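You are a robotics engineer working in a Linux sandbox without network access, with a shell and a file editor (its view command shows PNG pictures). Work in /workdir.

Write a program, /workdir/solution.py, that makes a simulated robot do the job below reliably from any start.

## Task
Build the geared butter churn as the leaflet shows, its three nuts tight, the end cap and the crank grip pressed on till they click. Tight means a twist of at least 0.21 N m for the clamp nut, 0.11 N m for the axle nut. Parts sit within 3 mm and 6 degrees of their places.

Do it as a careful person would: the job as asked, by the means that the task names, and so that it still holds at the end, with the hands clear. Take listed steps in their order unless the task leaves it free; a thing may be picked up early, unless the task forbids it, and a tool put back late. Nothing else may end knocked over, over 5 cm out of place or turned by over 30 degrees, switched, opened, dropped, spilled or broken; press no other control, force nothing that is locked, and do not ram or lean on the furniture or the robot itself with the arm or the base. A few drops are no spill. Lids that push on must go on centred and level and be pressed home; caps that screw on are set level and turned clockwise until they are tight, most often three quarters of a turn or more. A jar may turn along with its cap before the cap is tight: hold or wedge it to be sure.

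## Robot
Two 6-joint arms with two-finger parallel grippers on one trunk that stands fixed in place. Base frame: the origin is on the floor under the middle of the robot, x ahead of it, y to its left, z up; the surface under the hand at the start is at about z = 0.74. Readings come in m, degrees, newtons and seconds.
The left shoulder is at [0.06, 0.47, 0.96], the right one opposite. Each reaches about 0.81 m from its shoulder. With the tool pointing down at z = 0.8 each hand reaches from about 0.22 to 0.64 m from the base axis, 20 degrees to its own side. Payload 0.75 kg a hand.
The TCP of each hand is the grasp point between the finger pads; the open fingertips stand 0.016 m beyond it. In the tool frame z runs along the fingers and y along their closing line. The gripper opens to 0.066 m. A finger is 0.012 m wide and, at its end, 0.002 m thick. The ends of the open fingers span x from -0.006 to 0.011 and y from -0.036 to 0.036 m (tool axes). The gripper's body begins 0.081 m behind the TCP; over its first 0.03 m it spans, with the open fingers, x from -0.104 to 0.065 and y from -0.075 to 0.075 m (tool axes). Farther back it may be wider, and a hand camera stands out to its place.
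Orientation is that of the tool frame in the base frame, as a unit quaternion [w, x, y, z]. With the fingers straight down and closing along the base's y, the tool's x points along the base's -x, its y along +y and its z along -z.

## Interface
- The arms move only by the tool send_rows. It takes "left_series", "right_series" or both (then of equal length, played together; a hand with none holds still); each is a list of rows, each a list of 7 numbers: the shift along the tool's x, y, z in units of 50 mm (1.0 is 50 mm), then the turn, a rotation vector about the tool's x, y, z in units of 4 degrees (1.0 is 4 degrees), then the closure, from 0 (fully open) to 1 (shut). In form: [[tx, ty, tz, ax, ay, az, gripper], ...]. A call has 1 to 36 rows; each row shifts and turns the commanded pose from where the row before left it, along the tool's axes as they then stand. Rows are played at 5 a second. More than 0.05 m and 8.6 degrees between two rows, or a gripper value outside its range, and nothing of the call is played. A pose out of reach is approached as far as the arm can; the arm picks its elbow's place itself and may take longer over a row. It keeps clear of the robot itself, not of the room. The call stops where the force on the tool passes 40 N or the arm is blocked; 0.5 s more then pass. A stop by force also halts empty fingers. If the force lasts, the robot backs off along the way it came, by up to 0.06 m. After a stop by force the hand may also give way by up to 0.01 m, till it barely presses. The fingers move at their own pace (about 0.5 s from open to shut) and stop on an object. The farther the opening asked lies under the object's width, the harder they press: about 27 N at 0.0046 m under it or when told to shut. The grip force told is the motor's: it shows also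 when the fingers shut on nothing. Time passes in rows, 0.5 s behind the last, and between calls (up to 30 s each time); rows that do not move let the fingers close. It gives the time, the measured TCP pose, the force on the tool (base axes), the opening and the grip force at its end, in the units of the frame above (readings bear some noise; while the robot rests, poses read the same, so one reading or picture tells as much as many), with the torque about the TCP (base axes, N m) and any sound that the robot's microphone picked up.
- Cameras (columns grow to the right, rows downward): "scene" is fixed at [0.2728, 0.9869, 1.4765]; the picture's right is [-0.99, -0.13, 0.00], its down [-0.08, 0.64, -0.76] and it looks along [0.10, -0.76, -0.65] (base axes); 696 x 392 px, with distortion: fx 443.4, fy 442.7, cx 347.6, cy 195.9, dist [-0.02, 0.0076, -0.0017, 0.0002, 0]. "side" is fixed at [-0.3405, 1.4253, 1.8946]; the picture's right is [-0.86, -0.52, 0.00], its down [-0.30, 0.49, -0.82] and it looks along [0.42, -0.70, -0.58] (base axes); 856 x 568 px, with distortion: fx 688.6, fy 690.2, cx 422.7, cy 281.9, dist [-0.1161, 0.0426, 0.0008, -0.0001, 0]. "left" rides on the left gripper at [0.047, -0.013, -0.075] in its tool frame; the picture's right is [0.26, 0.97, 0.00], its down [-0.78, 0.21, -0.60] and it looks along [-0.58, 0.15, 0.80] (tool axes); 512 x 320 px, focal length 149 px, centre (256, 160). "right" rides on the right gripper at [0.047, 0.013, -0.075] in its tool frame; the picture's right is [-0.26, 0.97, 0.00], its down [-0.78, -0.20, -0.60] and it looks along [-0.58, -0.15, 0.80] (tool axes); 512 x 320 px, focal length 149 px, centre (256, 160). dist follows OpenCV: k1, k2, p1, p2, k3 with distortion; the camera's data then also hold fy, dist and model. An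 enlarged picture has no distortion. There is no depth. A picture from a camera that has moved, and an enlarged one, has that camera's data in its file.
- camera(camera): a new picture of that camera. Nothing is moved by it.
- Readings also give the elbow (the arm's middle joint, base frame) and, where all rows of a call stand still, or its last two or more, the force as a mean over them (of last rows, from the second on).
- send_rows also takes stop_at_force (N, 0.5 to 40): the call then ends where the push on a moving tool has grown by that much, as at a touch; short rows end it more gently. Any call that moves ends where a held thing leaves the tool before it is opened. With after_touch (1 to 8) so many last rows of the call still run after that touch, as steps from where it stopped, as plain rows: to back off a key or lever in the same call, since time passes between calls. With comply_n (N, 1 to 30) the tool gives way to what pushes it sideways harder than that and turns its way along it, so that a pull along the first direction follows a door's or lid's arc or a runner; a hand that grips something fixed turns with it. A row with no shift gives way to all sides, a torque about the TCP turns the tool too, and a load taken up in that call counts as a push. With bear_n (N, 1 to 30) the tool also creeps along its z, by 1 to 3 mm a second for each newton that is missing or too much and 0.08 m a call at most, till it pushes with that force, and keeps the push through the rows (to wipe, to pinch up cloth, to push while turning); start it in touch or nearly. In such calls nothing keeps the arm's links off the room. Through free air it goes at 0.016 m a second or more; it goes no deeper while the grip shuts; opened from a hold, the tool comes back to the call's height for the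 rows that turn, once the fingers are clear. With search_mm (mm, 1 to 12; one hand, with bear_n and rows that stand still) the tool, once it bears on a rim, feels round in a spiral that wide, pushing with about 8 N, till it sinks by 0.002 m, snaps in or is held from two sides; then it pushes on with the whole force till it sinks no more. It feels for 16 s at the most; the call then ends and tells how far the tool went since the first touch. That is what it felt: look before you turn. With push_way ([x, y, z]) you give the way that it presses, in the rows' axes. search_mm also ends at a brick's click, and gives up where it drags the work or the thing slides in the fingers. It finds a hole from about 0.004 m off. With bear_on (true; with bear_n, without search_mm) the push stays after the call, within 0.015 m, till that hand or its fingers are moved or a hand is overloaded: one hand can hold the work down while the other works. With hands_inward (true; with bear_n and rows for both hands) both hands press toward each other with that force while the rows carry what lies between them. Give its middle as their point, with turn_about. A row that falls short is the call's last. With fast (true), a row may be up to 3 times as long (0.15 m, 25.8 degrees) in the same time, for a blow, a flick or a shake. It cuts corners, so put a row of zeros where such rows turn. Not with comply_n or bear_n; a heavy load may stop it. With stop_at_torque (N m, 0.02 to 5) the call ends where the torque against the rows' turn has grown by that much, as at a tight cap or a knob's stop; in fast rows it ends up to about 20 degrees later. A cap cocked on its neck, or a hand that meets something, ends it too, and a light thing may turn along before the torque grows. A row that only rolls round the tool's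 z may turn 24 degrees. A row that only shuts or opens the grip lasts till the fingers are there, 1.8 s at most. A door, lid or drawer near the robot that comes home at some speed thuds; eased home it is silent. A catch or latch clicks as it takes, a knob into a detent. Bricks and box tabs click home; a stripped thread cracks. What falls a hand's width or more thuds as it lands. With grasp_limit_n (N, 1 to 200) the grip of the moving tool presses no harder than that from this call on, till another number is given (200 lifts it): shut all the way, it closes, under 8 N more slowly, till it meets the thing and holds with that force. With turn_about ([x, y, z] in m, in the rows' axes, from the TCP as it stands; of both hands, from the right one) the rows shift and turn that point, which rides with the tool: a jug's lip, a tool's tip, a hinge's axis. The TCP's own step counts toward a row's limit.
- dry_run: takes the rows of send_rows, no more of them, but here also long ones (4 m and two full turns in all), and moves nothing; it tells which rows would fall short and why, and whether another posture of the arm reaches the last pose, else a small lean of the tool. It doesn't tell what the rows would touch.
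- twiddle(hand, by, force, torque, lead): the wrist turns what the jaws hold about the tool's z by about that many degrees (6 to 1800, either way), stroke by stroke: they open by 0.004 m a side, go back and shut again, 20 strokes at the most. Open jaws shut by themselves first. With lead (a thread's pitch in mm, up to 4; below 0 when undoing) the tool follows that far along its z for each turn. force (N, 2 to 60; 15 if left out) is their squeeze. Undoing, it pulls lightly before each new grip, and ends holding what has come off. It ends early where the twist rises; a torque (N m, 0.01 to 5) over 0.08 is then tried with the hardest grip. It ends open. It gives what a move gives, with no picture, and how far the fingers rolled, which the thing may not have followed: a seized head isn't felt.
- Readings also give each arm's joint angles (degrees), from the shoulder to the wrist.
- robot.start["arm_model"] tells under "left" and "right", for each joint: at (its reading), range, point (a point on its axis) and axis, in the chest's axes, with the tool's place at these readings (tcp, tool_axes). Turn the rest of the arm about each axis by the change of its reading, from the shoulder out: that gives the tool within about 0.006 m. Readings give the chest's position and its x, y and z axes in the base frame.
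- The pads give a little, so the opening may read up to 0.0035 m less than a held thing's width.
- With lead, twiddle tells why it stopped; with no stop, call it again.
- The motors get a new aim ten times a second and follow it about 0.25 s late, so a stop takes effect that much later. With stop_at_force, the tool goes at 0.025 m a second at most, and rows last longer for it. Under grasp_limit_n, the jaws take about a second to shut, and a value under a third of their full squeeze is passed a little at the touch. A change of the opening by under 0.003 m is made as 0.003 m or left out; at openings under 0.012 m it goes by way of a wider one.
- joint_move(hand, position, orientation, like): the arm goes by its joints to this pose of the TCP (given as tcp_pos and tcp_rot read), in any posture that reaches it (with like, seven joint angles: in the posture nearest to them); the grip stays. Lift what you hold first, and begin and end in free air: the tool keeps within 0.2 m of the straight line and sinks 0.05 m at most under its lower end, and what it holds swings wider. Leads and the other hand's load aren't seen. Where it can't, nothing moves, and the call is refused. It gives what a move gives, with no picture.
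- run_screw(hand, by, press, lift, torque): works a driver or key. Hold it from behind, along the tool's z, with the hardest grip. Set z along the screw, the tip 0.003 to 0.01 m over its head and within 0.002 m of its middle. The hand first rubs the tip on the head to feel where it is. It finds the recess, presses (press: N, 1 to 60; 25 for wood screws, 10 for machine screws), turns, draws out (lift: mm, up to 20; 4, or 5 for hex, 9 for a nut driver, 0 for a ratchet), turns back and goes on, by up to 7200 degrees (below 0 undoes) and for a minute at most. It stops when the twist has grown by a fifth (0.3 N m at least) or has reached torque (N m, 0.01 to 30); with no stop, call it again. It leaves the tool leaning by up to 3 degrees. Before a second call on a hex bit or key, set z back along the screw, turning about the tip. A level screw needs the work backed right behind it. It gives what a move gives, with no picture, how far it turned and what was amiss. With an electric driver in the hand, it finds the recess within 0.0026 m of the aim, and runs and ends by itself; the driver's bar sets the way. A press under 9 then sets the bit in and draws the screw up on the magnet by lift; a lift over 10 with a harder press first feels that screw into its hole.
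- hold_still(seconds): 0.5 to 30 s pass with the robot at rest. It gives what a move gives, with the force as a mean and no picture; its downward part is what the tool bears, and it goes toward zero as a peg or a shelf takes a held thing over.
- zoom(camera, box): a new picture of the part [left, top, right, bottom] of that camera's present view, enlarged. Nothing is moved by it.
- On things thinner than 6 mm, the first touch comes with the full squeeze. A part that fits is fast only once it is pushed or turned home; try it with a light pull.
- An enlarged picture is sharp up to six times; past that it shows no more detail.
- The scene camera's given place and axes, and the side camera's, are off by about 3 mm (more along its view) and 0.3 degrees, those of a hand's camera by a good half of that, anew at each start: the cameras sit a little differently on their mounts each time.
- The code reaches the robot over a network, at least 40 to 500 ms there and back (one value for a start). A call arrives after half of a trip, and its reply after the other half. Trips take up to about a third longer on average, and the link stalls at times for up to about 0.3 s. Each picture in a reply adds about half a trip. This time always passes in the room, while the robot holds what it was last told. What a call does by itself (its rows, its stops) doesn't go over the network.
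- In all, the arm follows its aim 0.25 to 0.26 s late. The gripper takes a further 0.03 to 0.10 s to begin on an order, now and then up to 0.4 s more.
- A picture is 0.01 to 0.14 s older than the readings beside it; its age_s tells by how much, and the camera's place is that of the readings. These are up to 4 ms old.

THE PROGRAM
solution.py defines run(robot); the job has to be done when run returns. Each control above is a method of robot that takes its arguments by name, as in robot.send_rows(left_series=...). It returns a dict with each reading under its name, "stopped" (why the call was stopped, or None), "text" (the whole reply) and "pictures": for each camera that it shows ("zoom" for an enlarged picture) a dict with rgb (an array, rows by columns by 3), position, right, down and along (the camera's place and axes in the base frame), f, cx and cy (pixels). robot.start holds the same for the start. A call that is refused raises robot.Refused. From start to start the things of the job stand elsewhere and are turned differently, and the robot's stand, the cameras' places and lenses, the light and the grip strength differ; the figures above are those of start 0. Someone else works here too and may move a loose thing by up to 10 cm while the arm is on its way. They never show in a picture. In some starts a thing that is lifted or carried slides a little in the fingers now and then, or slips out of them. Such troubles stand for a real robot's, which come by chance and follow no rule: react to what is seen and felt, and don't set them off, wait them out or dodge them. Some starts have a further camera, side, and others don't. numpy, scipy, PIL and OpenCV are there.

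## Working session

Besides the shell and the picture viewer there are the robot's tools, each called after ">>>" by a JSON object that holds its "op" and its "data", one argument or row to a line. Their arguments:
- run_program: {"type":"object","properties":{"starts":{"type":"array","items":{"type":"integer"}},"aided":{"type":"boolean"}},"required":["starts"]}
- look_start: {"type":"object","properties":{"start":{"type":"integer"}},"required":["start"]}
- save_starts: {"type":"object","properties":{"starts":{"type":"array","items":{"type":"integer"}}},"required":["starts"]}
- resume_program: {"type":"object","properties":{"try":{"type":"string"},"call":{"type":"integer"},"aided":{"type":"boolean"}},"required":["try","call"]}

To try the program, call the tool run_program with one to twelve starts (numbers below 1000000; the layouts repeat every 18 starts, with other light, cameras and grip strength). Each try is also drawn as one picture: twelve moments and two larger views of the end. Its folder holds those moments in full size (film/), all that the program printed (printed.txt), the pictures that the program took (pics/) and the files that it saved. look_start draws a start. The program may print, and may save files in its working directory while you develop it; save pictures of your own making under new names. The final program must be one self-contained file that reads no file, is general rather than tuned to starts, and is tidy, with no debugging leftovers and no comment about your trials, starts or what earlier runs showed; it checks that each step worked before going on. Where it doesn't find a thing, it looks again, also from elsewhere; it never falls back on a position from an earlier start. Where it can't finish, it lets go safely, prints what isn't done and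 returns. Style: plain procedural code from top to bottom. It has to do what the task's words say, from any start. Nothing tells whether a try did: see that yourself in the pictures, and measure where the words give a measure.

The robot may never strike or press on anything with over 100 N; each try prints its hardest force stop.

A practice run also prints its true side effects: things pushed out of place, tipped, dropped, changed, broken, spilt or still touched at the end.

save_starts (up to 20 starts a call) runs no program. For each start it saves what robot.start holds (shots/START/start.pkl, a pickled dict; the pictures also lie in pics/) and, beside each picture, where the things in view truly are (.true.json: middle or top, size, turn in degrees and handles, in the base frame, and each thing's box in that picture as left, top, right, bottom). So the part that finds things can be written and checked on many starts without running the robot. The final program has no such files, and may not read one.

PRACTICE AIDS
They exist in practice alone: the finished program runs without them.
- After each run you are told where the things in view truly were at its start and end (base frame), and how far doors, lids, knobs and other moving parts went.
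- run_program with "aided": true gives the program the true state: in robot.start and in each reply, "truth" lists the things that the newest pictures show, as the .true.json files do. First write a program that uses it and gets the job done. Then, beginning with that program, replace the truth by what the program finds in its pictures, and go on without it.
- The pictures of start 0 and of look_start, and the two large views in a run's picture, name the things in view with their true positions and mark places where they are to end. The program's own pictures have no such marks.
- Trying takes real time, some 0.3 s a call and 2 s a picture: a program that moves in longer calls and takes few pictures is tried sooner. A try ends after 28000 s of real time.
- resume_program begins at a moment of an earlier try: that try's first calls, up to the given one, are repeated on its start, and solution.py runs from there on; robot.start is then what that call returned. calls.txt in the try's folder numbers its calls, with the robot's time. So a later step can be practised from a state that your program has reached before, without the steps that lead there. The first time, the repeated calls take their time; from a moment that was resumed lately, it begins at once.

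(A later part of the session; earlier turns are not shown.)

```bash
cd /workdir; ls; wc -l src/*; cat src/j_mount.py
```

```text
bak
dev
pics
runs
shots
solution.py
src
start0
   90 src/a_geo.py
  154 src/b_shapes.py
  238 src/c_fit.py
  142 src/d_belief.py
  244 src/e_move.py
  108 src/f_look.py
  262 src/g_find.py
  360 src/h_plan.py
  164 src/i_handle.py
  337 src/j_mount.py
   88 src/k_main.py
 2187 total


# ---------------------------------------------------------------- fitting parts together

SEATED = spread_of(0.7, 0.4, 2, 0.5)
SPUN = spread_of(0.02, 0.02, 3)
STIFFNESS = np.array([0.75, 4.3, 4.3, 0.18, 0.65, 0.18])
TRIES = ((0, 0, 0), (0, 0, 1), (1, 0, -1), (-1, 0, 2), (0, 1, -2), (0, -1, 3), (1.4, 1.4, -3), (-1.4, -1.4, 4), (1.4, -1.4, -4), (-1.4, 1.4, 5))
WRIGGLES = {"jar": 2, "seal ring": 2, "gear plate": 0.7, "paddle": 8, "large gear": 6}
LANDMARKS = {"paddle": ("stand",), "seal ring": ("stand",), "gear plate": ("paddle",), "clamp nut": ("gear plate",),
             "bush": ("paddle",), "small gear": ("bush", "gear plate"), "end cap": ("small gear", "gear plate"),
             "large gear": ("clamp nut 1", "clamp nut 2", "small gear"), "axle nut": ("large gear",),
             "crank grip": ("gear plate",)}


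def fetch(robot, part):
    """Get the part into the left hand, by way of better places if need be. Gives the yaw planned for it on its seat."""
    for count in range(4):
        plan = plan_mount(part, 90 if count > 1 else 38 if part == "jar" else 20)
        if plan and (plan[0] < 4 or count > 1) or not relocate(robot, part):
            break
    plan = plan or plan_mount(part)
    if not plan:
        raise Setback(f"the {part} can't be taken in a way that lets it be fitted")
    take(robot, "left", part, plan[1])
    return plan[2]


def over_seat(part, seat, height):
    """The tool's pose that holds the part so many mm over its seat."""
    return tool_for(part, world(SEATS[part][0]) @ seat @ shift(z=height * MM))


def off_seat(part):
    """Where the part is from its seat, in mm."""
    return (inverse(world(SEATS[part][0])) @ world(part))[:3, 3] / MM - SEATS[part][1]


def height_over(part):
    return off_seat(part)[2]


def seat_under(part):
    return seat_of(part, heading((inverse(world(SEATS[part][0])) @ world(part))[:3, 0]))


def see_crank(robot):
    """The large gear spins freely, so see how it stands now. Says whether its pin is seen."""
    loosen("large gear", SPUN)
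    return look(robot, "left", "large gear") and tell_apart("large gear", picture_of(robot, "left", "large gear"), 0.6)


def find_crank(robot):
    for side in (0, 100, -100, 160):
        hover_over(robot, "large gear", side)
        look(robot, "left", "gear plate")
        if see_crank(robot):
            return
    raise Setback("the large gear's pin isn't seen")


def look_over(robot, part):
    """See the held part and what it is to go on. Says whether any of that is seen."""
    expect_held(robot, "left", part)
    if part == "axle nut":
        loosen("large gear", SPUN)
    seen = [look(robot, "left", name) for name in LANDMARKS.get(kind(part), ())]
    return any(seen + [see_crank(robot) if part == "crank grip" else look(robot, "left", SEATS[part][0])])


def meshing(yaw):
    """The large gear's yaw on the plate, near the given one, that puts its teeth into the small gear's gaps."""
    small = heading((inverse(world("gear plate")) @ world("small gear"))[:3, 0])
    return yaw + wrap(-90 + 180 / 28 - (small - 90) * 12 / 28 - yaw, 360 / 28)


def bear(robot, poses, point, force):
    """Take the left tool through the poses while it pushes straight down at the point, which rides with it."""
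    tool, axes, points = chain(ARM["left"]["joints"] + ARM["left"]["errors"])
    lead = np.cross(axes, carry(tool, point) - points) @ (-force * UP) / STIFFNESS
    return play(robot, "left", [within_reach("left", T) + lead for T in poses], False)["stopped"]


def relax(robot, hand):
    play(robot, hand, [ARM[hand]["joints"]], False)


def wriggle(robot, part, seat, force):
    """Push the held part down and twist it to and fro. Gives how far it sank."""
    height, twist = height_over(part), WRIGGLES.get(part, 14)
    poses = [over_seat(part, seat @ frame(about_z(twist * k)), height - 0.5) for k in (0, 0.5, 1, 0.5, 0, -0.5, -1, -0.5, 0)]
    bear(robot, poses, POSE[part][:3, 3], force)
    return height - height_over(part)


def lower(robot, part, seat, top):
    """Let the held part down from this height as far as it goes."""
    _, _, _, entry, rest = SEATS[part]
    for aim in np.r_[np.arange(top - 2, rest - 1, -5), rest - 2.5]:
        if aim < height_over(part) and play(robot, "left", glide("left", over_seat(part, seat, aim), POSE[part][:3, 3]), False)["stopped"]:
            return
        if height_over(part) > max(aim + 4, rest + 1) and wriggle(robot, part, seat, 6) < 1.2:
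            if height_over(part) > entry - 3 or height_over(part) < rest + 1.5 or wriggle(robot, part, seat, 11) < 1.2:
                return


def insert(robot, part, yaw):
    """Bring the held part over its seat and lower it there. Where it catches, lift it, look and try a little aside."""
    _, _, clear, entry, rest = SEATS[part]
    seat = seat_of(part, yaw)
    above = over_seat(part, seat, clear + 20)
    travel(robot, "left", shift(*unit(above[:3, 0] * (-1, -1, 0)) * (0.02 if RADIUS[kind(part)] < 0.04 else 0)) @ above)
    if not look_over(robot, part):
        forget("stand")
        raise Setback(f"the place for the {part} isn't seen")
    settle(robot, "left", over_seat(part, seat, clear + 12), 1.5 * MM, POSE[part][:3, 3])
    height = entry
    for count, (x, y, twist) in enumerate(TRIES):
        look_over(robot, part)
        seat = seat_of(part, {"small gear": yaw + 9 * twist, "large gear": meshing(yaw) + 1.4 * twist}.get(part, yaw))
        seat = shift(x * MM, y * MM) @ seat if height > entry - 6 else seat
        settle(robot, "left", over_seat(part, seat, height + 4), 0.6 * MM, POSE[part][:3, 3])
        lower(robot, part, seat, height)
        height = height_over(part)
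        if height < rest + 2 or count > 1 and height < min(rest + 4.5, entry - 8):
            return
        if part in ("small gear", "large gear"):
            loosen("paddle", SPUN)
        play(robot, "left", glide("left", raised(world("left"), 0.005)), False)
    raise Setback(f"the {part} doesn't go on")


def let_go(robot, part):
    """Leave the held part on its seat, and see how it sits."""
    relax(robot, "left")
    put(part, SEATS[part][0], raised(seat_under(part), SEATS[part][4] * MM), SEATED)
    release(robot, "left")
    inspect(robot, part)


def hover_over(robot, part, side=0):
    top = carry(world(part), (0, 0, HEIGHT[kind(part)]))
    yaw, height = heading(top - ARM["left"]["shoulder"][:3, 3]) + side, max(top[2] + 0.06, 0.97)
    rise(robot, "left", height)
    set_opening(robot, "left", FULL_OPENING)
    travel(robot, "left", frame(about_z(yaw) @ DOWN, np.r_[top[:2] - about_z(yaw)[:2, 0] * 0.015, height]))


def inspect(robot, part):
    """Look at a part on the churn, from other sides too if need be. If it isn't seen there, it counts as lost."""
    jump = spread_of(1.5, 3, 5, 3)
    if look(robot, "left", part, jump):
        return
    for side in (0, 80, -80, 0):
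        hover_over(robot, part, side)
        loosen("stand", NUDGED)
        if not any([look(robot, "left", name) for name in ("stand", "gear plate") if name != part and "stand" in lineage(name)]):
            forget("stand")
            search(robot)
        elif look(robot, "left", part, jump) or look(robot, "left", part, 9 * jump):
            return
    forget(part)


def on_seat(part):
    """Whether the part is on its seat, or for a nut at least on its thread."""
    off = off_seat(part)
    return PARENT[part] == SEATS[part][0] and norm(off[:2]) < 2.4 and -2.8 < off[2] < SEATS[part][4] + 2.4 \
        and angle_between(POSE[part][:3, 2], UP) < (10 if "nut" in part else 4.5)


def confirm(part):
    if not on_seat(part):
        raise Setback(f"the {part} doesn't sit as it should")


def mount(robot, part):
    if not on_seat(part):
        insert(robot, part, fetch(robot, part))
        let_go(robot, part)
        confirm(part)


# ---------------------------------------------------------------- pressing on

CLICKED = set()


def clicked(part, since):
    if any("snap" in sound or "click" in sound for sound in HEARD[since:]):
        CLICKED.add(part)
    return part in CLICKED


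def press_with_fingertips(robot, part):
    """Shut the fingers and push on the part's top, harder and harder till it clicks."""
    since, tip = len(HEARD), np.array([3.6, 0, 16]) * MM
    R = about_z(heading(-world("left")[:3, 0])) @ DOWN

    def touching(height):
        return frame(R, carry(world(part), (0, 0, HEIGHT[part] + height)) - R @ tip)

    travel(robot, "left", touching(0.03))
    look(robot, "left", part, spread_of(1.5, 2, 2, 1))
    set_opening(robot, "left", 0)
    settle(robot, "left", touching(0.005), 0.6 * MM, tip)
    play(robot, "left", glide("left", touching(-0.002), tip), False)
    for force in (8, 13, 18, 23, 27, 31, 35, 38):
        sunk = (touching(0) - world("left"))[2, 3]
        if clicked(part, since) or sunk > 0.007 or bear(robot, [touching(-sunk)] * 2, tip, force):
            break
    relax(robot, "left")
    play(robot, "left", line("left", world("left"), raised(world("left"), 0.035), 0.008), False)
    clicked(part, since)
    set_opening(robot, "left", 0.04)
    inspect(robot, part)


def press_on(robot, part):
    if not on_seat(part):
        CLICKED.discard(part)
        if part == "crank grip":
            find_crank(robot)
        yaw, since = fetch(robot, part), len(HEARD)
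        insert(robot, part, yaw)
        for force in (8, 11, 14, 17):
            if not clicked(part, since) and height_over(part) > -2:
                bear(robot, [over_seat(part, seat_under(part), 0)] * 2, POSE[part][:3, 3], force)
        let_go(robot, part)
        clicked(part, since)
        confirm(part)
    if part not in CLICKED:
        press_with_fingertips(robot, part)
        confirm(part)
    if part not in CLICKED:
        hand_over(part, None, SEATED)
        raise Setback(f"the {part} doesn't click, so it has to be set on afresh")
    if part == "end cap":
        loosen("paddle", 4 * SPUN)
        look(robot, "left", "small gear")


# ---------------------------------------------------------------- screwing

# For each kind of nut: its thread's pitch (mm), the twist at which it is tight (N m), the twist that a degree
# more may add by then, and the squeeze (N) to begin tightening with.
THREADS = {"clamp nut": (1.25, 0.21, 0.03, 30), "axle nut": (1.0, 0.11, 0.08, 17)}
STROKE = 150


def open_around(robot, part):
    set_opening(robot, "left", (HOLDS[kind(part)][1] + 9) * MM)


def on_nut(part, yaw):
    nut = world(PARENT[part]) @ standing(*POSE[part][:3, 3])
    return nut @ tool_on((0, 0, 4 * MM), yaw - heading(nut[:3, 0]), 0, 1.0)


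def grip_nut(robot, part, start, squeeze):
    """Open, roll the wrist to its start, centre on the nut and grip it."""
    open_around(robot, part)
    yaw = heading(world(part)[:3, 3] - ARM["left"]["shoulder"][:3, 3]) - start
    if norm((world(part) - world("left"))[:2, 3]) > 0.008:
        travel(robot, "left", raised(on_nut(part, yaw), 0.03))
        look(robot, "left", "gear plate")
    roll(robot, "left", start - ARM["left"]["joints"][5])
    loosen(part, spread_of(0.05, 0.1, 1, 0.5))
    if not look(robot, "left", part, spread_of(1.5, 3, 1, 2)):
        release(robot, "left")
        inspect(robot, part)
        raise Setback(f"the {part} isn't seen on its thread")
    if (world("left") - on_nut(part, yaw))[2, 3] > 0.012:
        settle(robot, "left", raised(on_nut(part, heading(-world("left")[:3, 0])), 0.012), 1.0 * MM)
        look(robot, "left", part)
    settle(robot, "left", on_nut(part, heading(-world("left")[:3, 0])), 0.8 * MM)
    set_opening(robot, "left", 0, grasp_limit_n=squeeze)


def twist_reading(robot, degrees):
    """Roll the wrist on by so much, and read the twist that it then gives."""
    reply = roll(robot, "left", degrees)
    if reply["stopped"]:
        raise Setback(reply["stopped"])
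    return float(np.array(reply["left_torque"]) @ -world("left")[:3, 2])


def idle_twist(robot):
    """What the wrist reads when it turns nothing."""
    roll(robot, "left", -ARM["left"]["joints"][5] / 2)
    return np.mean([twist_reading(robot, 3) for _ in range(9)][1:])


def run_down(robot, part, height, idle):
    """Turn the nut with a light grip till it is so many mm over its seat, or meets the seat.
    Near the seat the turns are short, since fingers that slip far round a nut work it out of their grip."""
    arm, pitch = ARM["left"], THREADS[kind(part)][0]
    for _ in range(16):
        grip_nut(robot, part, -STROKE, 15)
        width, met = arm["opening"], False
        while not met and arm["joints"][5] < STROKE - 12 and arm["opening"] > width - 1.5 * MM:
            before, free = arm["joints"][5], (height_over(part) - max(height, 2.8)) / pitch * 360
            met = twist_reading(robot, np.clip(free, 23, min(93, STROKE + 12 - before))) > idle + 0.1
            POSE[part] = raised(POSE[part], (before - arm["joints"][5]) / 360 * pitch * MM)
            if height_over(part) < height + 0.1 or met and height_over(part) < 3:
                return
    raise Setback(f"the {part} doesn't run down its thread")


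def start_nut(robot, part, height):
    """Put the nut on and run it most of the way down. One clamp nut alone on its seat would lever the plate up."""
    mount(robot, part)
    run_down(robot, part, height, idle_twist(robot))
    release(robot, "left")


def tighten(robot, part):
    """Turn the nut in small steps till the twist, less what the idle wrist reads, is well over what is asked."""
    arm, (_, needed, rise_per_degree, squeeze) = ARM["left"], THREADS[kind(part)]
    mount(robot, part)
    idle = idle_twist(robot)
    run_down(robot, part, -2.5, idle)
    for count in range(8):
        grip_nut(robot, part, -70, squeeze + 5 * count)
        twists, goal, end = [0.5 * needed] * 2, max(1.4 - 0.08 * count, 1.15) * needed + 0.02, 20
        width = arm["opening"]
        while arm["joints"][5] < end and np.mean(twists[-2:]) < goal and arm["opening"] > width - 1.5 * MM:
            twists.append(twist_reading(robot, np.clip((goal - max(twists[-2:])) / rise_per_degree, 0.8, 7)) - idle)
            end = 140 if np.mean(twists[-4:]) < 0.6 * needed else min(end, arm["joints"][5] + 45)
        relax(robot, "left")
        if np.mean(twists[-2:]) >= goal:
            release(robot, "left")
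            inspect(robot, part)
            if on_seat(part) and height_over(part) < 3:
                return
            raise Setback(f"the {part} binds before its seat")
    raise Setback(f"the {part} doesn't get tight")
```

```bash
cd /workdir; cat src/k_main.py
```

```text
# ---------------------------------------------------------------- the job

STEPS = (
    ("the stand within reach", bring_stand),
    ("the jar in the stand", mount, "jar"),
    ("the paddle in the jar", mount, "paddle"),
    ("the seal ring on the jar", mount, "seal ring"),
    ("the gear plate on the rods", mount, "gear plate"),
    ("the first clamp nut on its rod", start_nut, "clamp nut 1", 2.5),
    ("the second clamp nut on its rod", start_nut, "clamp nut 2", 1.2),
    ("the first clamp nut tight", tighten, "clamp nut 1"),
    ("the second clamp nut tight", tighten, "clamp nut 2"),
    ("the bush in the plate", mount, "bush"),
    ("the small gear on the shaft", mount, "small gear"),
    ("the end cap clicked on", press_on, "end cap"),
    ("the large gear on the axle", mount, "large gear"),
    ("the axle nut on and tight", tighten, "axle nut"),
    ("the crank grip clicked on", press_on, "crank grip"),
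)


def draw_back(robot, hand):
    """Take the hand straight up from the work, with what it still holds or else open."""
    part = held_by(hand)
    set_opening(robot, hand, 0 if part else min(ARM[hand]["opening"] + 0.012, FULL_OPENING))
    if part and not gripping(hand, part):
        over_its_seat = hand == "left" and norm(off_seat(part)[:2]) < 25
        forget(part)
        set_opening(robot, hand, 0.03)
        if over_its_seat:
            rise(robot, hand, min(world(hand)[2, 3] + 0.04, 1.0))
            put(part, SEATS[part][0], raised(seat_under(part), SEATS[part][4] * MM), SEATED)
            inspect(robot, part)
    rise(robot, hand, 1.03)


def put_down(robot, hand):
    part = held_by(hand)
    if part:
        see_held(robot, hand, part)
        if not relocate(robot, part):
            raise Setback(f"there is no place to put the {part} down")


def recover(robot):
    for hand in HANDS:
        draw_back(robot, hand)
    search(robot)
    for hand in HANDS:
        put_down(robot, hand)


def persevere(robot, step, *arguments):
    """Do the step. After a setback free the hands, find what is lost and try again. Says whether it got done."""
    patience, troubled = 14, False
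    while patience > 0:
        try:
            if troubled:
                recover(robot)
            step(robot, *arguments)
            return True
        except (Setback, robot.Refused) as setback:
            print("Setback:", setback)
            patience, troubled = patience - (5 if isinstance(setback, Unseen) else 1), True
    return False


def withdraw(robot):
    """Leave nothing in the hands, and take them clear of the work."""
    for hand in HANDS:
        for action in (draw_back, put_down, draw_back, put_down, park):
            try:
                action(robot, hand)
            except (Setback, robot.Refused) as setback:
                print("Setback:", setback)


def run(robot):
    begin(robot.start)
    done = 0
    if persevere(robot, survey):
        while done < len(STEPS) and persevere(robot, *STEPS[done][1:]):
            done += 1
    withdraw(robot)
    for step in STEPS[done:]:
        print("Not done:", step[0])
```

```bash
cd /workdir; cat dev/nut.py; cat dev/p.sh; dev/p.sh 039_start59 170 | head -70
```

```text
# nut.py RUN step : believed height / true z of the nut being turned, twists
import re,sys
t=open('/workdir/runs/%s/v.txt'%sys.argv[1]).read(); k=int(sys.argv[2])
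t=t[t.index('STEP %d '%k):]; t=t[:t.index('STEP %d '%(k+1))] if 'STEP %d '%(k+1) in t else t; out=''
for l in t.splitlines():
    m=re.search(r' nut \[\s*(\S+)\s+(\S+)\s+(\S+?)\s*\] F',l)
    if m and l.split('] ')[1].startswith('nut'): out+=' | h'+m[3]
    elif 'truth clamp' in l:
        m=re.search(r', (0\.\d+)\] yaw',l)
        if float(m[1])>0.8: out+=' z'+m[1][3:]
    elif 'twist' in l and 'twist 3.0' not in l and len(sys.argv)>3: out+=' '+l.split()[-1][1:]
    elif 'run down' in l: out+=' => '+l.split('nut ')[1]
print(sys.argv[1],out[:900])
#!/bin/bash
# p.sh RUN_start : condensed log
grep -v "send_rows {'stops so far': [^,]*, [^,]*}$\|\] scan " /workdir/runs/$1/$( [ -f /workdir/runs/$1/log.txt ] && echo log || echo printed).txt | sed "s/, 'stops so far.*//; s/ T\[[^]]*\]//; s/ g[0-9]*$//; s/\[ */[/g; s/  */ /g" | cut -c1-${2:-170}
[45 45s] surveyed []
[45 45s] STEP 0 real 79
[57 71s] took left paddle tilt -1 in hand [-1.3 -0.4 -1.3 0.3 -0.3 0.6] w6.7
[67 84s] set down paddle [0.7 0.2 -0. 0. 0. 0.4] [521. 440.] err [5. -20. -1.] yaw -3/177 tilt 0/0
[83 111s] took right crank grip tilt 0 in hand [0.9 -1. 1.1 -0.7 0.4 1.4] w21.1
[92 126s] set down crank grip [1.8 2.5 -0.5 0.2 0.8 0.6] [307. 42.] err [5. -4. -1.] yaw 36/49 tilt 88/86
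[130 179s] dragged 90 240 mm [-6.4 -9.5 0.1 -0. 0. 4.1] [498. 256.] err [1. -21. -3.] yaw -84/-84 tilt 0/0
[130 179s] STEP 1 jar real 204
[143 196s] took left jar tilt 18 in hand [1.5 -3.3 -0.8 1.5 -0.7 -0.4] w3.4
[158 215s] lower jar from 12.0 [0.3 -0.6 -0.1 0.2 -0. -0.1] F[0.0, -0.2, 2.0] w3.4
[162 219s] seated jar [0.2 -0.2 -0.2] 0.1 deg err [-1. -20. -3.] yaw -4/62 tilt 0/0
[162 219s] STEP 2 paddle real 243
[175 236s] took left paddle tilt -1 in hand [-1.7 -0.6 -0.5 0.3 -0.3 0.4] w6.7
[197 262s] lower paddle from 40.0 [0.2 -0.4 0.8 -0.1 -0.1 0.1] F[-6.1, 2.3, 2.6] w6.7
[201 265s] seated paddle [0.1 0.2 0.1] 0.3 deg err [-1. -19. -3.] yaw -24/157 tilt 0/0
[201 265s] STEP 3 seal ring real 293
[215 284s] took left seal ring tilt -1 in hand [2. 0.2 1.8 0.1 -0.6 -1.1] w8.8
[231 303s] lower seal ring from 8.0 [-0.2 -0.9 0.9 -0.1 -0. 0.1] F[-7.7, 2.9, 2.5] w8.8
[235 306s] seated seal ring [-0.1 -0.3 0.2] 0.1 deg err [-0. -19. -2.] yaw 16/-159 tilt 0/0
[235 306s] STEP 4 gear plate real 336
[253 335s] took right gear plate tilt 20 in hand [0. -0.2 -0.4 -0.1 -0.1 -0.9] w21.2
[262 350s] set down gear plate [2.9 -0.9 -0. -0. 0. -0.4] [363. 99.] err [5. -9. 0.] yaw -156/-156 tilt 0/0
[275 374s] took left gear plate tilt -1 in hand [0.2 0.4 -1. -0.3 -0.8 -0.3] w21.2
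[291 394s] lower gear plate from 19.0 [1.4 -1.1 1.3 -0.2 -0.4 -0. ] F[-0.1, 0.5, 3.5] w21.2
[295 398s] seated gear plate [0.3 0.2 0.1] 0.2 deg err [-3. -16. -2.] yaw 95/96 tilt 0/0
[295 398s] STEP 5 clamp nut 1 2.5 real 423
[307 414s] took left clamp nut 1 tilt -1 in hand [0.1 0.1 -1.2 -0.9 0. 1.2] w26.6
[324 433s] lower clamp nut 1 from 13.0 [0.1 -0.7 8.4 0. -0.3 0.1] F[1.7, -1.1, 6.7] w25.9
[328 437s] seated clamp nut 1 [-0.1 -0.7 8.4] 0.1 deg err [-1. -15. -1.] yaw 36/-24 tilt 0/0
[423 570s] run down clamp nut 1 2.5 idle 0.08
[425 574s] STEP 6 clamp nut 2 1.2 real 676
[438 592s] took left clamp nut 2 tilt 0 in hand [-0.6 -0.1 -0.3 -0. 0.3 -1.2] w25.9
[455 612s] lower clamp nut 2 from 13.0 [-2.1 0.2 6.6 0.2 1. -0.4] F[-7.4, 2.3, -2.0] w26.3
[459 617s] seated clamp nut 2 [-0.2 -0.3 7.8] 0.2 deg err [0. -14. -1.] yaw 35/125 tilt 0/0
[550 745s] send_rows {'stopped': 'stopped in row 4 (left hand): the held thing left the tool; the commanded p'}
Setback: stopped in row 4 (left hand): the held thing left the tool; the commanded pose is now the measured one
[550 745s] RECOVER
[565 767s] took left clamp nut 2 tilt -3 in hand [-4.6 -0.3 2.3 -0.6 -2.2 1.1] w25.9
[566 769s] send_rows {'stopped': 'stopped in row 3 (left hand): the held thing left the tool; the commanded p'}
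Setback: stopped in row 3 (left hand): the held thing left the tool; the commanded pose is now the measured one
[566 769s] RECOVER
[581 785s] seated clamp nut 2 [1.2 -0.5 5.3] 0.4 deg err [2. -13. -0.] yaw 47/85 tilt 0/0
[658 891s] send_rows {'stopped': 'stopped in row 4 (left hand): the held thing left the tool; the commanded p'}
Setback: stopped in row 4 (left hand): the held thing left the tool; the commanded pose is now the measured one
[658 891s] RECOVER
[682 922s] seated clamp nut 2 [-0.2 -0.8 4.3] 1.2 deg err [2. -13. -1.] yaw 43/42 tilt 1/0
Setback: the clamp nut 2 isn't seen on its thread
[682 922s] RECOVER
[741 1006s] seated clamp nut 2 [0. -0.7 4.1] 0.4 deg err [1. -13. -1.] yaw 40/40 tilt 0/0
Setback: the clamp nut 2 isn't seen on its thread
[741 1006s] RECOVER
[775 1054s] send_rows {'stopped': 'stopped in row 4 (left hand): the held thing left the tool; the commanded p'}
Setback: stopped in row 4 (left hand): the held thing left the tool; the commanded pose is now the measured one
[775 1054s] RECOVER
[789 1075s] took left clamp nut 2 tilt -2 in hand [-1. 0. 4.6 -0.5 -1.6 -0.9] w25.7
[790 1077s] send_rows {'stopped': 'stopped in row 3 (left hand): the held thing left the tool; the commanded p'}
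Setback: stopped in row 3 (left hand): the held thing left the tool; the commanded pose is now the measured one
[790 1077s] RECOVER
[799 1085s] seated clamp nut 2 [-0.1 -0.7 4.6] 0.7 deg err [2. -14. -1.] yaw 49/49 tilt 1/0
[853 1155s] send_rows {'stopped': 'stopped in row 4 (left hand): the held thing left the tool; the commanded p'}
Setback: stopped in row 4 (left hand): the held thing left the tool; the commanded pose is now the measured one
[853 1155s] RECOVER
[894 1213s] send_rows {'stopped': 'stopped in row 4 (left hand): the held thing left the tool; the commanded p'}
Setback: stopped in row 4 (left hand): the held thing left the tool; the commanded pose is now the measured one
[894 1213s] RECOVER
[908 1232s] took left clamp nut 2 tilt -3 in hand [-1.1 -0.3 1.7 0.6 -1.3 0.7] w26.3
[909 1235s] send_rows {'stopped': 'stopped in row 3 (left hand): the held thing left the tool; the commanded p'}
Setback: stopped in row 3 (left hand): the held thing left the tool; the commanded pose is now the measured one
[909 1235s] RECOVER
[918 1244s] seated clamp nut 2 [-0. -0.6 4.6] 0.3 deg err [1. -14. -1.] yaw 48/50 tilt 0/0
```

```bash
cd /workdir; cat src/e_move.py src/d_belief.py
```

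```text
# ---------------------------------------------------------------- room around the arm

TABLE = 0.74
FULL_OPENING = 0.066
HAND_BOXES = np.array([[(-33, -75, -122), (33, 75, -81)], [(-112, -25, -150), (0, 25, -81)],
                       [(0, -28, -105), (66, 28, -62)], [(-40, -38, -232), (40, 38, -120)]]) * MM
HAND_CORNERS = np.array([[box[k >> j & 1, j] for j in range(3)] for box in HAND_BOXES for k in range(8)])


def cloud_of(shape, spacing=5 * MM):
    """Points on the shape's edges, no nearer to each other than they need be."""
    ends = shape["edges"][:, :2]
    counts = (np.linalg.norm(ends[:, 1] - ends[:, 0], axis=1) / spacing).astype(int) + 2
    points = np.concatenate([np.linspace(a, b, n) for (a, b), n in zip(ends, counts)])
    return points[np.unique(np.round(points / spacing), axis=0, return_index=True)[1]]


CLOUDS = {name: cloud_of(shape) for name, shape in SHAPES.items()}
RADIUS = {name: np.hypot(*cloud[:, :2].T).max() for name, cloud in CLOUDS.items()}
HEIGHT = {name: shape["edges"][:, :2, 2].max() for name, shape in SHAPES.items()}
PLATFORM = np.array([(0.17, y, z) for y in np.arange(-0.7, 0.7, 0.015) for z in (0.78, 0.81, 0.835)])


def known_things(without=(), even=()):
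    """The things whose places are known, less those named and all that rides on them. even: though they are lost."""
    gone = (LOST - set(even)) | set(without)
    return [name for name in POSE if kind(name) in SHAPES and not set(lineage(name)) & gone]


def obstacles(without=()):
    things = known_things(tuple(without) + HANDS, even=["stand"])
    return np.concatenate([PLATFORM] + [carry(world(name), CLOUDS[kind(name)]) for name in things])


def tool_at(hand, q):
    return world(hand + " shoulder") @ chain(q + ARM[hand]["errors"])[0] @ POSE[hand]


def clearance(hand, q, opening, cloud, load=None):
    """About how far hand, forearm and load keep from the cloud and the table. load: (kind, pose in the hand)."""
    shoulder = world(hand + " shoulder")
    tool, _, joints = chain(q + ARM[hand]["errors"])
    tool, (elbow, wrist) = shoulder @ tool, carry(shoulder, joints[2:4])
    gaps = [0.06, carry(tool, HAND_CORNERS)[:, 2].min() - TABLE]
    p = carry(inverse(tool), cloud)
    p = p[np.einsum("ij,ij->i", p, p) < 0.27 ** 2]
    if len(p):
        x, y, back = p[:, 0] / MM, (np.abs(p[:, 1]) - opening / 2) / MM, 16 - p[:, 2] / MM
        gaps.append(MM * np.max([-back, back - 97, -26 - x, x - 28, 0.94 * (-1.4 - 0.36 * back - x), 0.96 * (x - 8.7 - 0.29 * back),
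                                 -y, y - 28, 0.92 * (y - 2 - 0.44 * back)], axis=0).min())
        gaps += [np.maximum(low - p, p - high).max(1).min() for low, high in HAND_BOXES]
    high = cloud[cloud[:, 2] > min(elbow[2], wrist[2]) - 0.1] - elbow
    if len(high):
        share = np.clip(high @ (wrist - elbow) / FOREARM ** 2, 0, 1)
        gaps.append(np.linalg.norm(high - share[:, None] * (wrist - elbow), axis=1).min() - 0.04)
    if load:
        name, pose = load[0], tool @ load[1]
        p = carry(inverse(pose), cloud)
        gaps.append(np.max([np.hypot(p[:, 0], p[:, 1]) - RADIUS[name], -p[:, 2], p[:, 2] - HEIGHT[name]], axis=0).min())
        gaps.append(carry(pose, CLOUDS[name])[:, 2].min() - TABLE)
    return min(gaps)


# ---------------------------------------------------------------- moving
# A joint rests off its command by a steady bias and, against its way, by its friction band. Both are added
# to what is sent, and the bias is corrected after each free move. Rows are steps from a command that can't be
# read, so a miss too large for a bias means that the command is elsewhere than was thought.

BAND = np.array([0.25, 0.55, 0.33, 0.08, 0.06, 0.2])
MOST_BIAS = np.array([0.7, 1.8, 1.8, 1.2, 1.2, 0.7])
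END_STOPS = np.array([[-173, -102, 12, -173, -103, -173], [173, 69.8, 175, 173, 124, 173]])
LEAST_STEP = np.array([0.25, 0.2, 0.25, 0, 0, 0])
HEARD = []


class Setback(Exception):
    """A step went wrong in a way that a fresh look and another try may mend."""


class Unseen(Setback):
    """A whole search hasn't found a part."""


def read_pose(reply, hand):
    w, x, y, z = reply[hand + "_tcp_rot"]
    return frame(Rotation.from_quat([x, y, z, w]).as_matrix(), reply[hand + "_tcp_pos"])


def take_readings(reply):
    for hand in HANDS:
        set_joints(hand, angles(inverse(ARM[hand]["shoulder"]) @ read_pose(reply, hand)))
        ARM[hand]["opening"] = reply[hand + "_gripper_width"]
    HEARD.append(reply.get("heard") or "")
    return reply


def take_over(hand):
    """After the robot has moved the arm by itself, its command is where the arm is."""
    ARM[hand]["aim"] = ARM[hand]["joints"]


def row_between(A, B, closure):
    step = inverse(A) @ B
    return [float(v) for v in np.r_[step[:3, 3] / 0.05, np.degrees(turn_of(step[:3, :3])) / 4, closure]]


def rows_needed(a, b, stride=0.04):
    step = gap(chain(a)[0], chain(b)[0])
    return int(max(norm(step[:3]) / stride, np.degrees(norm(step[3:])) / 7.5, np.abs(a - b).max() / 9)) + 1


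def play(robot, hand, goals, free=True, **options):
    """Take the joints through the goals, one to a row. free: nothing is touched, so the bias can be measured."""
    arm, rows = ARM[hand], []
    first, way = arm["joints"], np.zeros(6)
    for before, goal in zip([first] + list(goals), list(goals) + [goals[-1]]):
        step = goal - before
        way = np.where(step * way < 0, step, way + step)
        lead = arm["bias"] + BAND * np.clip(way / 0.2, -1, 1)
        aim = np.clip(goal + lead, *END_STOPS)
        poses = [chain(q)[0] for q in np.linspace(arm["aim"], aim, rows_needed(arm["aim"], aim, 0.047) + 1)]
        rows += [row_between(A, B, arm["closure"]) for A, B in zip(poses, poses[1:])]
        arm["aim"] = aim
    for k in range(0, len(rows), 36):
        reply = take_readings(robot.send_rows(**{hand + "_series": rows[k:k + 36]}, **options))
        if reply["stopped"]:
            take_over(hand)
            return reply
    if free:
        miss = aim - lead - arm["joints"]
        trust = np.where((np.abs(goals[-1] - first).max() > 10) | (np.abs(miss) > 0.45), 0.85, 0.45)
        bias = arm["bias"] + trust * miss
        arm["bias"] = np.clip(bias, -MOST_BIAS, MOST_BIAS)
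        arm["aim"] = aim + arm["bias"] - bias
    return reply


def move(robot, hand, goals):
    reply = play(robot, hand, goals)
    if reply["stopped"]:
        raise Setback(reply["stopped"])


def set_opening(robot, hand, opening, **options):
    ARM[hand]["closure"] = float(np.clip(1 - opening / FULL_OPENING, 0, 1))
    reply = take_readings(robot.send_rows(**{hand + "_series": [[0.0] * 6 + [ARM[hand]["closure"]]] * 2}, **options))
    if reply["stopped"]:
        take_over(hand)
    return reply


def within_reach(hand, T):
    """The joints for the pose, drawn in toward the shoulder as far as is needed."""
    inward = unit((ARM[hand]["shoulder"][:3, 3] - T[:3, 3]) * (1, 1, 0))
    for way in np.arange(0, 0.2, 0.002):
        q = joints_for(hand, shift(*inward * way) @ T)
        if q[2] > LOWEST[2] - 4:
            break
    return q


def line(hand, A, B, stride=0.02):
    step = gap(A, B)
    count = int(max(norm(step[:3]) / stride, np.degrees(norm(step[3:])) / 6)) + 1
    return [within_reach(hand, nudge(A, step * k / count)) for k in range(1, count + 1)]


def raised(T, height):
    return shift(z=height) @ T


def rise(robot, hand, height):
    for _ in range(3):
        if world(hand)[2, 3] < height - 0.01:
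            play(robot, hand, line(hand, world(hand), raised(world(hand), height - world(hand)[2, 3]), 0.012), False)


def held_by(hand):
    return next((part for part in PARTS if PARENT[part] == hand), None)


def route(hand, goal):
    """Up, across and down to the goal, no higher than is needed to pass well clear of everything."""
    here, cloud, part = world(hand), obstacles(), held_by(hand)
    load = part and (kind(part), POSE[part])
    choices = []
    for height in np.arange(min(here[2, 3], goal[2, 3]), 1.13, 0.025):
        up = line(hand, here, raised(here, max(height - here[2, 3], 0)), 0.03)
        down = line(hand, goal, raised(goal, max(height - goal[2, 3], 0)), 0.025)[::-1] + [within_reach(hand, goal)]
        count = rows_needed(up[-1], down[0], 0.033)
        across = list(np.linspace(up[-1], down[0], count + 1)[1:])
        room = min(clearance(hand, q, ARM[hand]["opening"], cloud, load) for q in across[:-1] or across)
        choices.append((min(room, 0.024) - 0.01 * height, up + up[-1:] + across + down))
        if room > 0.024:
            break
    return max(choices, key=lambda choice: choice[0])[1]


def travel(robot, hand, goal):
    move(robot, hand, route(hand, goal))


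def glide(hand, goal, point=(0, 0, 0), stride=0.012):
    """A straight way to the pose. Joints that would hardly move stay put, and the wrist brings the point into line."""
    path, q = line(hand, world(hand), goal, stride), ARM[hand]["joints"]
    stay = np.abs(path[-1] - q) < LEAST_STEP
    trim = np.where(stay, q - path[-1], 0)
    _, axes, points = chain(path[-1] + ARM[hand]["errors"])
    arms = carry(inverse(world(hand + " shoulder")) @ goal, point) - points
    J = np.c_[np.cross(axes, arms) / (0.2 * MM, 0.2 * MM, 2 * MM), axes / np.radians([0.3, 0.3, 0.1])].T
    trim[3:] = np.linalg.lstsq(J[:, 3:], -J @ trim, rcond=None)[0]
    return [np.where(stay, q, p + trim) for p in path]


def settle(robot, hand, goal, tolerance=0.6 * MM, point=(0, 0, 0)):
    """Go the short way to the pose, and correct till the point, which rides with the tool, is over its place."""
    for _ in range(5):
        move(robot, hand, glide(hand, goal, point))
        miss = carry(goal, point) - carry(world(hand), point)
        if norm(miss[:2]) < tolerance and abs(miss[2]) < tolerance + 1.0 * MM:
            break


def park(robot, hand):
    rest = frame(about_z(25 * SIDE[hand]) @ DOWN, (0.33, 0.63 * SIDE[hand], 1.03))
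    if norm(gap(world(hand), rest)[:3]) > 0.06:
        travel(robot, hand, rest)


def make_way(robot, hand):
    park(robot, HANDS[hand == "left"])


def roll(robot, hand, degrees, pace=23.5, **options):
    """Turn the last joint alone."""
    arm, count = ARM[hand], int(abs(degrees) / pace) + 1
    rows = [[0.0] * 5 + [float(degrees / count / 4), arm["closure"]]] * count
    arm["aim"] = arm["aim"] + (0, 0, 0, 0, 0, degrees)
    reply = take_readings(robot.send_rows(**{hand + "_series": rows}, **options))
    if reply["stopped"]:
        take_over(hand)
    return reply


# ---------------------------------------------------------------- the arms' geometry (degrees, from the shoulder)

HANDS = ("left", "right")
SIDE = {"left": 1, "right": -1}
UPPER_ARM, FOREARM, HAND_LENGTH = np.array([0.05955, 0, 0.3]), 0.3, 0.2
LOWEST = np.array([-120, -90, 36, -100, 15, -168])
HIGHEST = np.array([120, 70.3, 170, 100, 122, 168])


def chain(q):
    """The tool's pose, and each joint's axis with a point on it."""
    upper = about_z(q[0]) @ about_y(q[1])
    fore = upper @ about_y(q[2])
    rolled = fore @ about_z(q[3])
    tool = rolled @ about_y(q[4]) @ about_z(q[5])
    elbow = upper @ UPPER_ARM
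    wrist = elbow + fore[:, 2] * FOREARM
    axes = np.array([UP, upper[:, 1], upper[:, 1], fore[:, 2], rolled[:, 1], tool[:, 2]])
    return frame(tool, wrist + tool[:, 2] * HAND_LENGTH), axes, np.array([0 * UP, 0 * UP, elbow, wrist, wrist, wrist])


def angles(T):
    """The joint angles for a tool pose, elbow up; the arm stretches toward a pose that is too far."""
    wrist, upper = T[:3, 3] - HAND_LENGTH * T[:3, 2], norm(UPPER_ARM)
    bend = np.arccos(np.clip((wrist @ wrist - upper ** 2 - FOREARM ** 2) / (2 * upper * FOREARM), -1, 1))
    lean = np.arctan2(norm(wrist[:2]), wrist[2]) - np.arctan2(FOREARM * np.sin(bend), upper + FOREARM * np.cos(bend))
    kink = np.arctan2(UPPER_ARM[0], UPPER_ARM[2])
    M = (about_z(heading(wrist)) @ about_y(np.degrees(lean + bend))).T @ T[:3, :3]
    return np.degrees([np.arctan2(wrist[1], wrist[0]), lean - kink, bend + kink,
                       np.arctan2(M[1, 2], M[0, 2]), np.arccos(np.clip(M[2, 2], -1, 1)), np.arctan2(M[2, 1], -M[2, 0])])


def allowed(q):
    return bool((q > LOWEST).all() and (q < HIGHEST).all())


# ---------------------------------------------------------------- what the robot believes
# Arms, cameras and parts form one tree of frames. Each frame has six unknowns (for a flange, the errors of the
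# joint readings), all share one covariance, and every fitted picture is a Kalman update of them all.

PARTS = ("stand", "jar", "paddle", "seal ring", "gear plate", "clamp nut 1", "clamp nut 2", "bush", "small gear",
         "end cap", "large gear", "axle nut", "crank grip")
FRAMES = PARTS + ("leaflet", "scene", "side") + tuple(h + k for h in HANDS for k in (" shoulder", " flange", "", " camera"))
SLOT = {name: slice(6 * k, 6 * k + 6) for k, name in enumerate(FRAMES)}
DOUBT = np.zeros((6 * len(FRAMES),) * 2)
PARENT, POSE, ARM, LOST = {}, {}, {}, set()
FLEX = spread_of(1.0, 0.25)


def kind(part):
    return part.rstrip(" 12")


def put(name, parent, pose, spread):
    """Believe afresh that the frame has this pose in its parent's axes (None: the base frame)."""
    PARENT[name], POSE[name] = parent, pose
    DOUBT[SLOT[name]] = DOUBT[:, SLOT[name]] = 0
    DOUBT[SLOT[name], SLOT[name]] = spread
    LOST.discard(name)


def forget(name):
    put(name, None, world(name), 0)
    LOST.add(name)


def loosen(name, spread):
    DOUBT[SLOT[name], SLOT[name]] += spread


def world(name):
    return np.eye(4) if name is None else world(PARENT[name]) @ POSE[name]


def lineage(name):
    return [] if name is None else [name] + lineage(PARENT[name])


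def set_joints(hand, q):
    """Take new joint readings. The flex that was seen in one posture fades as the arm leaves it."""
    arm = ARM[hand]
    kept = np.exp(-norm(q - arm["joints"]) / 70)
    DOUBT[SLOT[hand]] *= kept
    DOUBT[:, SLOT[hand]] *= kept
    loosen(hand, FLEX * (1 - kept ** 2))
    POSE[hand] = nudge(np.eye(4), kept * gap(np.eye(4), POSE[hand]))
    arm["joints"] = q
    POSE[hand + " flange"] = chain(q + arm["errors"])[0]


def joints_for(hand, T):
    """What the joints will read when the tool truly has this pose."""
    return angles(inverse(world(hand + " shoulder")) @ T @ inverse(POSE[hand])) - ARM[hand]["errors"]


def sway(name, point):
    """How the unknowns move a point that rides with the frame, and turn it."""
    H = np.zeros((6, len(DOUBT)))
    for link in lineage(name):
        above = world(PARENT[link])
        if link.endswith("flange"):
            arm = ARM[link.split()[0]]
            _, axes, points = chain(arm["joints"] + arm["errors"])
            axes = axes @ above[:3, :3].T
            H[:, SLOT[link]] = np.c_[np.cross(axes, point - carry(above, points)), axes].T
        else:
            axes = above[:3, :3].T
            H[:, SLOT[link]] = np.block([[axes, 0 * axes], [np.cross(axes, point - carry(above, POSE[link][:3, 3])), axes]]).T
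    return H


def sway_between(name, other):
    point = world(name)[:3, 3]
    return sway(name, point) - sway(other, point)


def doubt_between(name, other):
    H = sway_between(name, other)
    return H @ DOUBT @ H.T + spread_of(0.02, 0.01)


def learn(name, camera, found, floor):
    """Update the belief with a fit that was made from it. floor: the covariance that no picture can beat."""
    H, before = sway_between(name, camera), doubt_between(name, camera)
    damping = np.linalg.inv(np.eye(6) + found["information"] @ floor)
    blend = np.linalg.inv(np.eye(6) + damping @ found["information"] @ before) @ damping
    trusted = before @ blend @ (np.linalg.inv(before) + found["information"]) @ gap(world(name), found["pose"])
    seen = inverse(world(camera)) @ nudge(world(name), trusted)
    gain = DOUBT @ H.T @ np.linalg.inv(before)
    for _ in range(3):
        step = gain @ gap(world(name), world(camera) @ seen)
        for link in POSE:
            if link.endswith("flange"):
                arm = ARM[link.split()[0]]
                arm["errors"] = arm["errors"] + np.degrees(step[SLOT[link]])
                POSE[link] = chain(arm["joints"] + arm["errors"])[0]
            else:
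                POSE[link] = nudge(POSE[link], step[SLOT[link]])
    shrunk = DOUBT - DOUBT @ H.T @ blend @ found["information"] @ H @ DOUBT
    DOUBT[:] = (shrunk + shrunk.T) / 2
```

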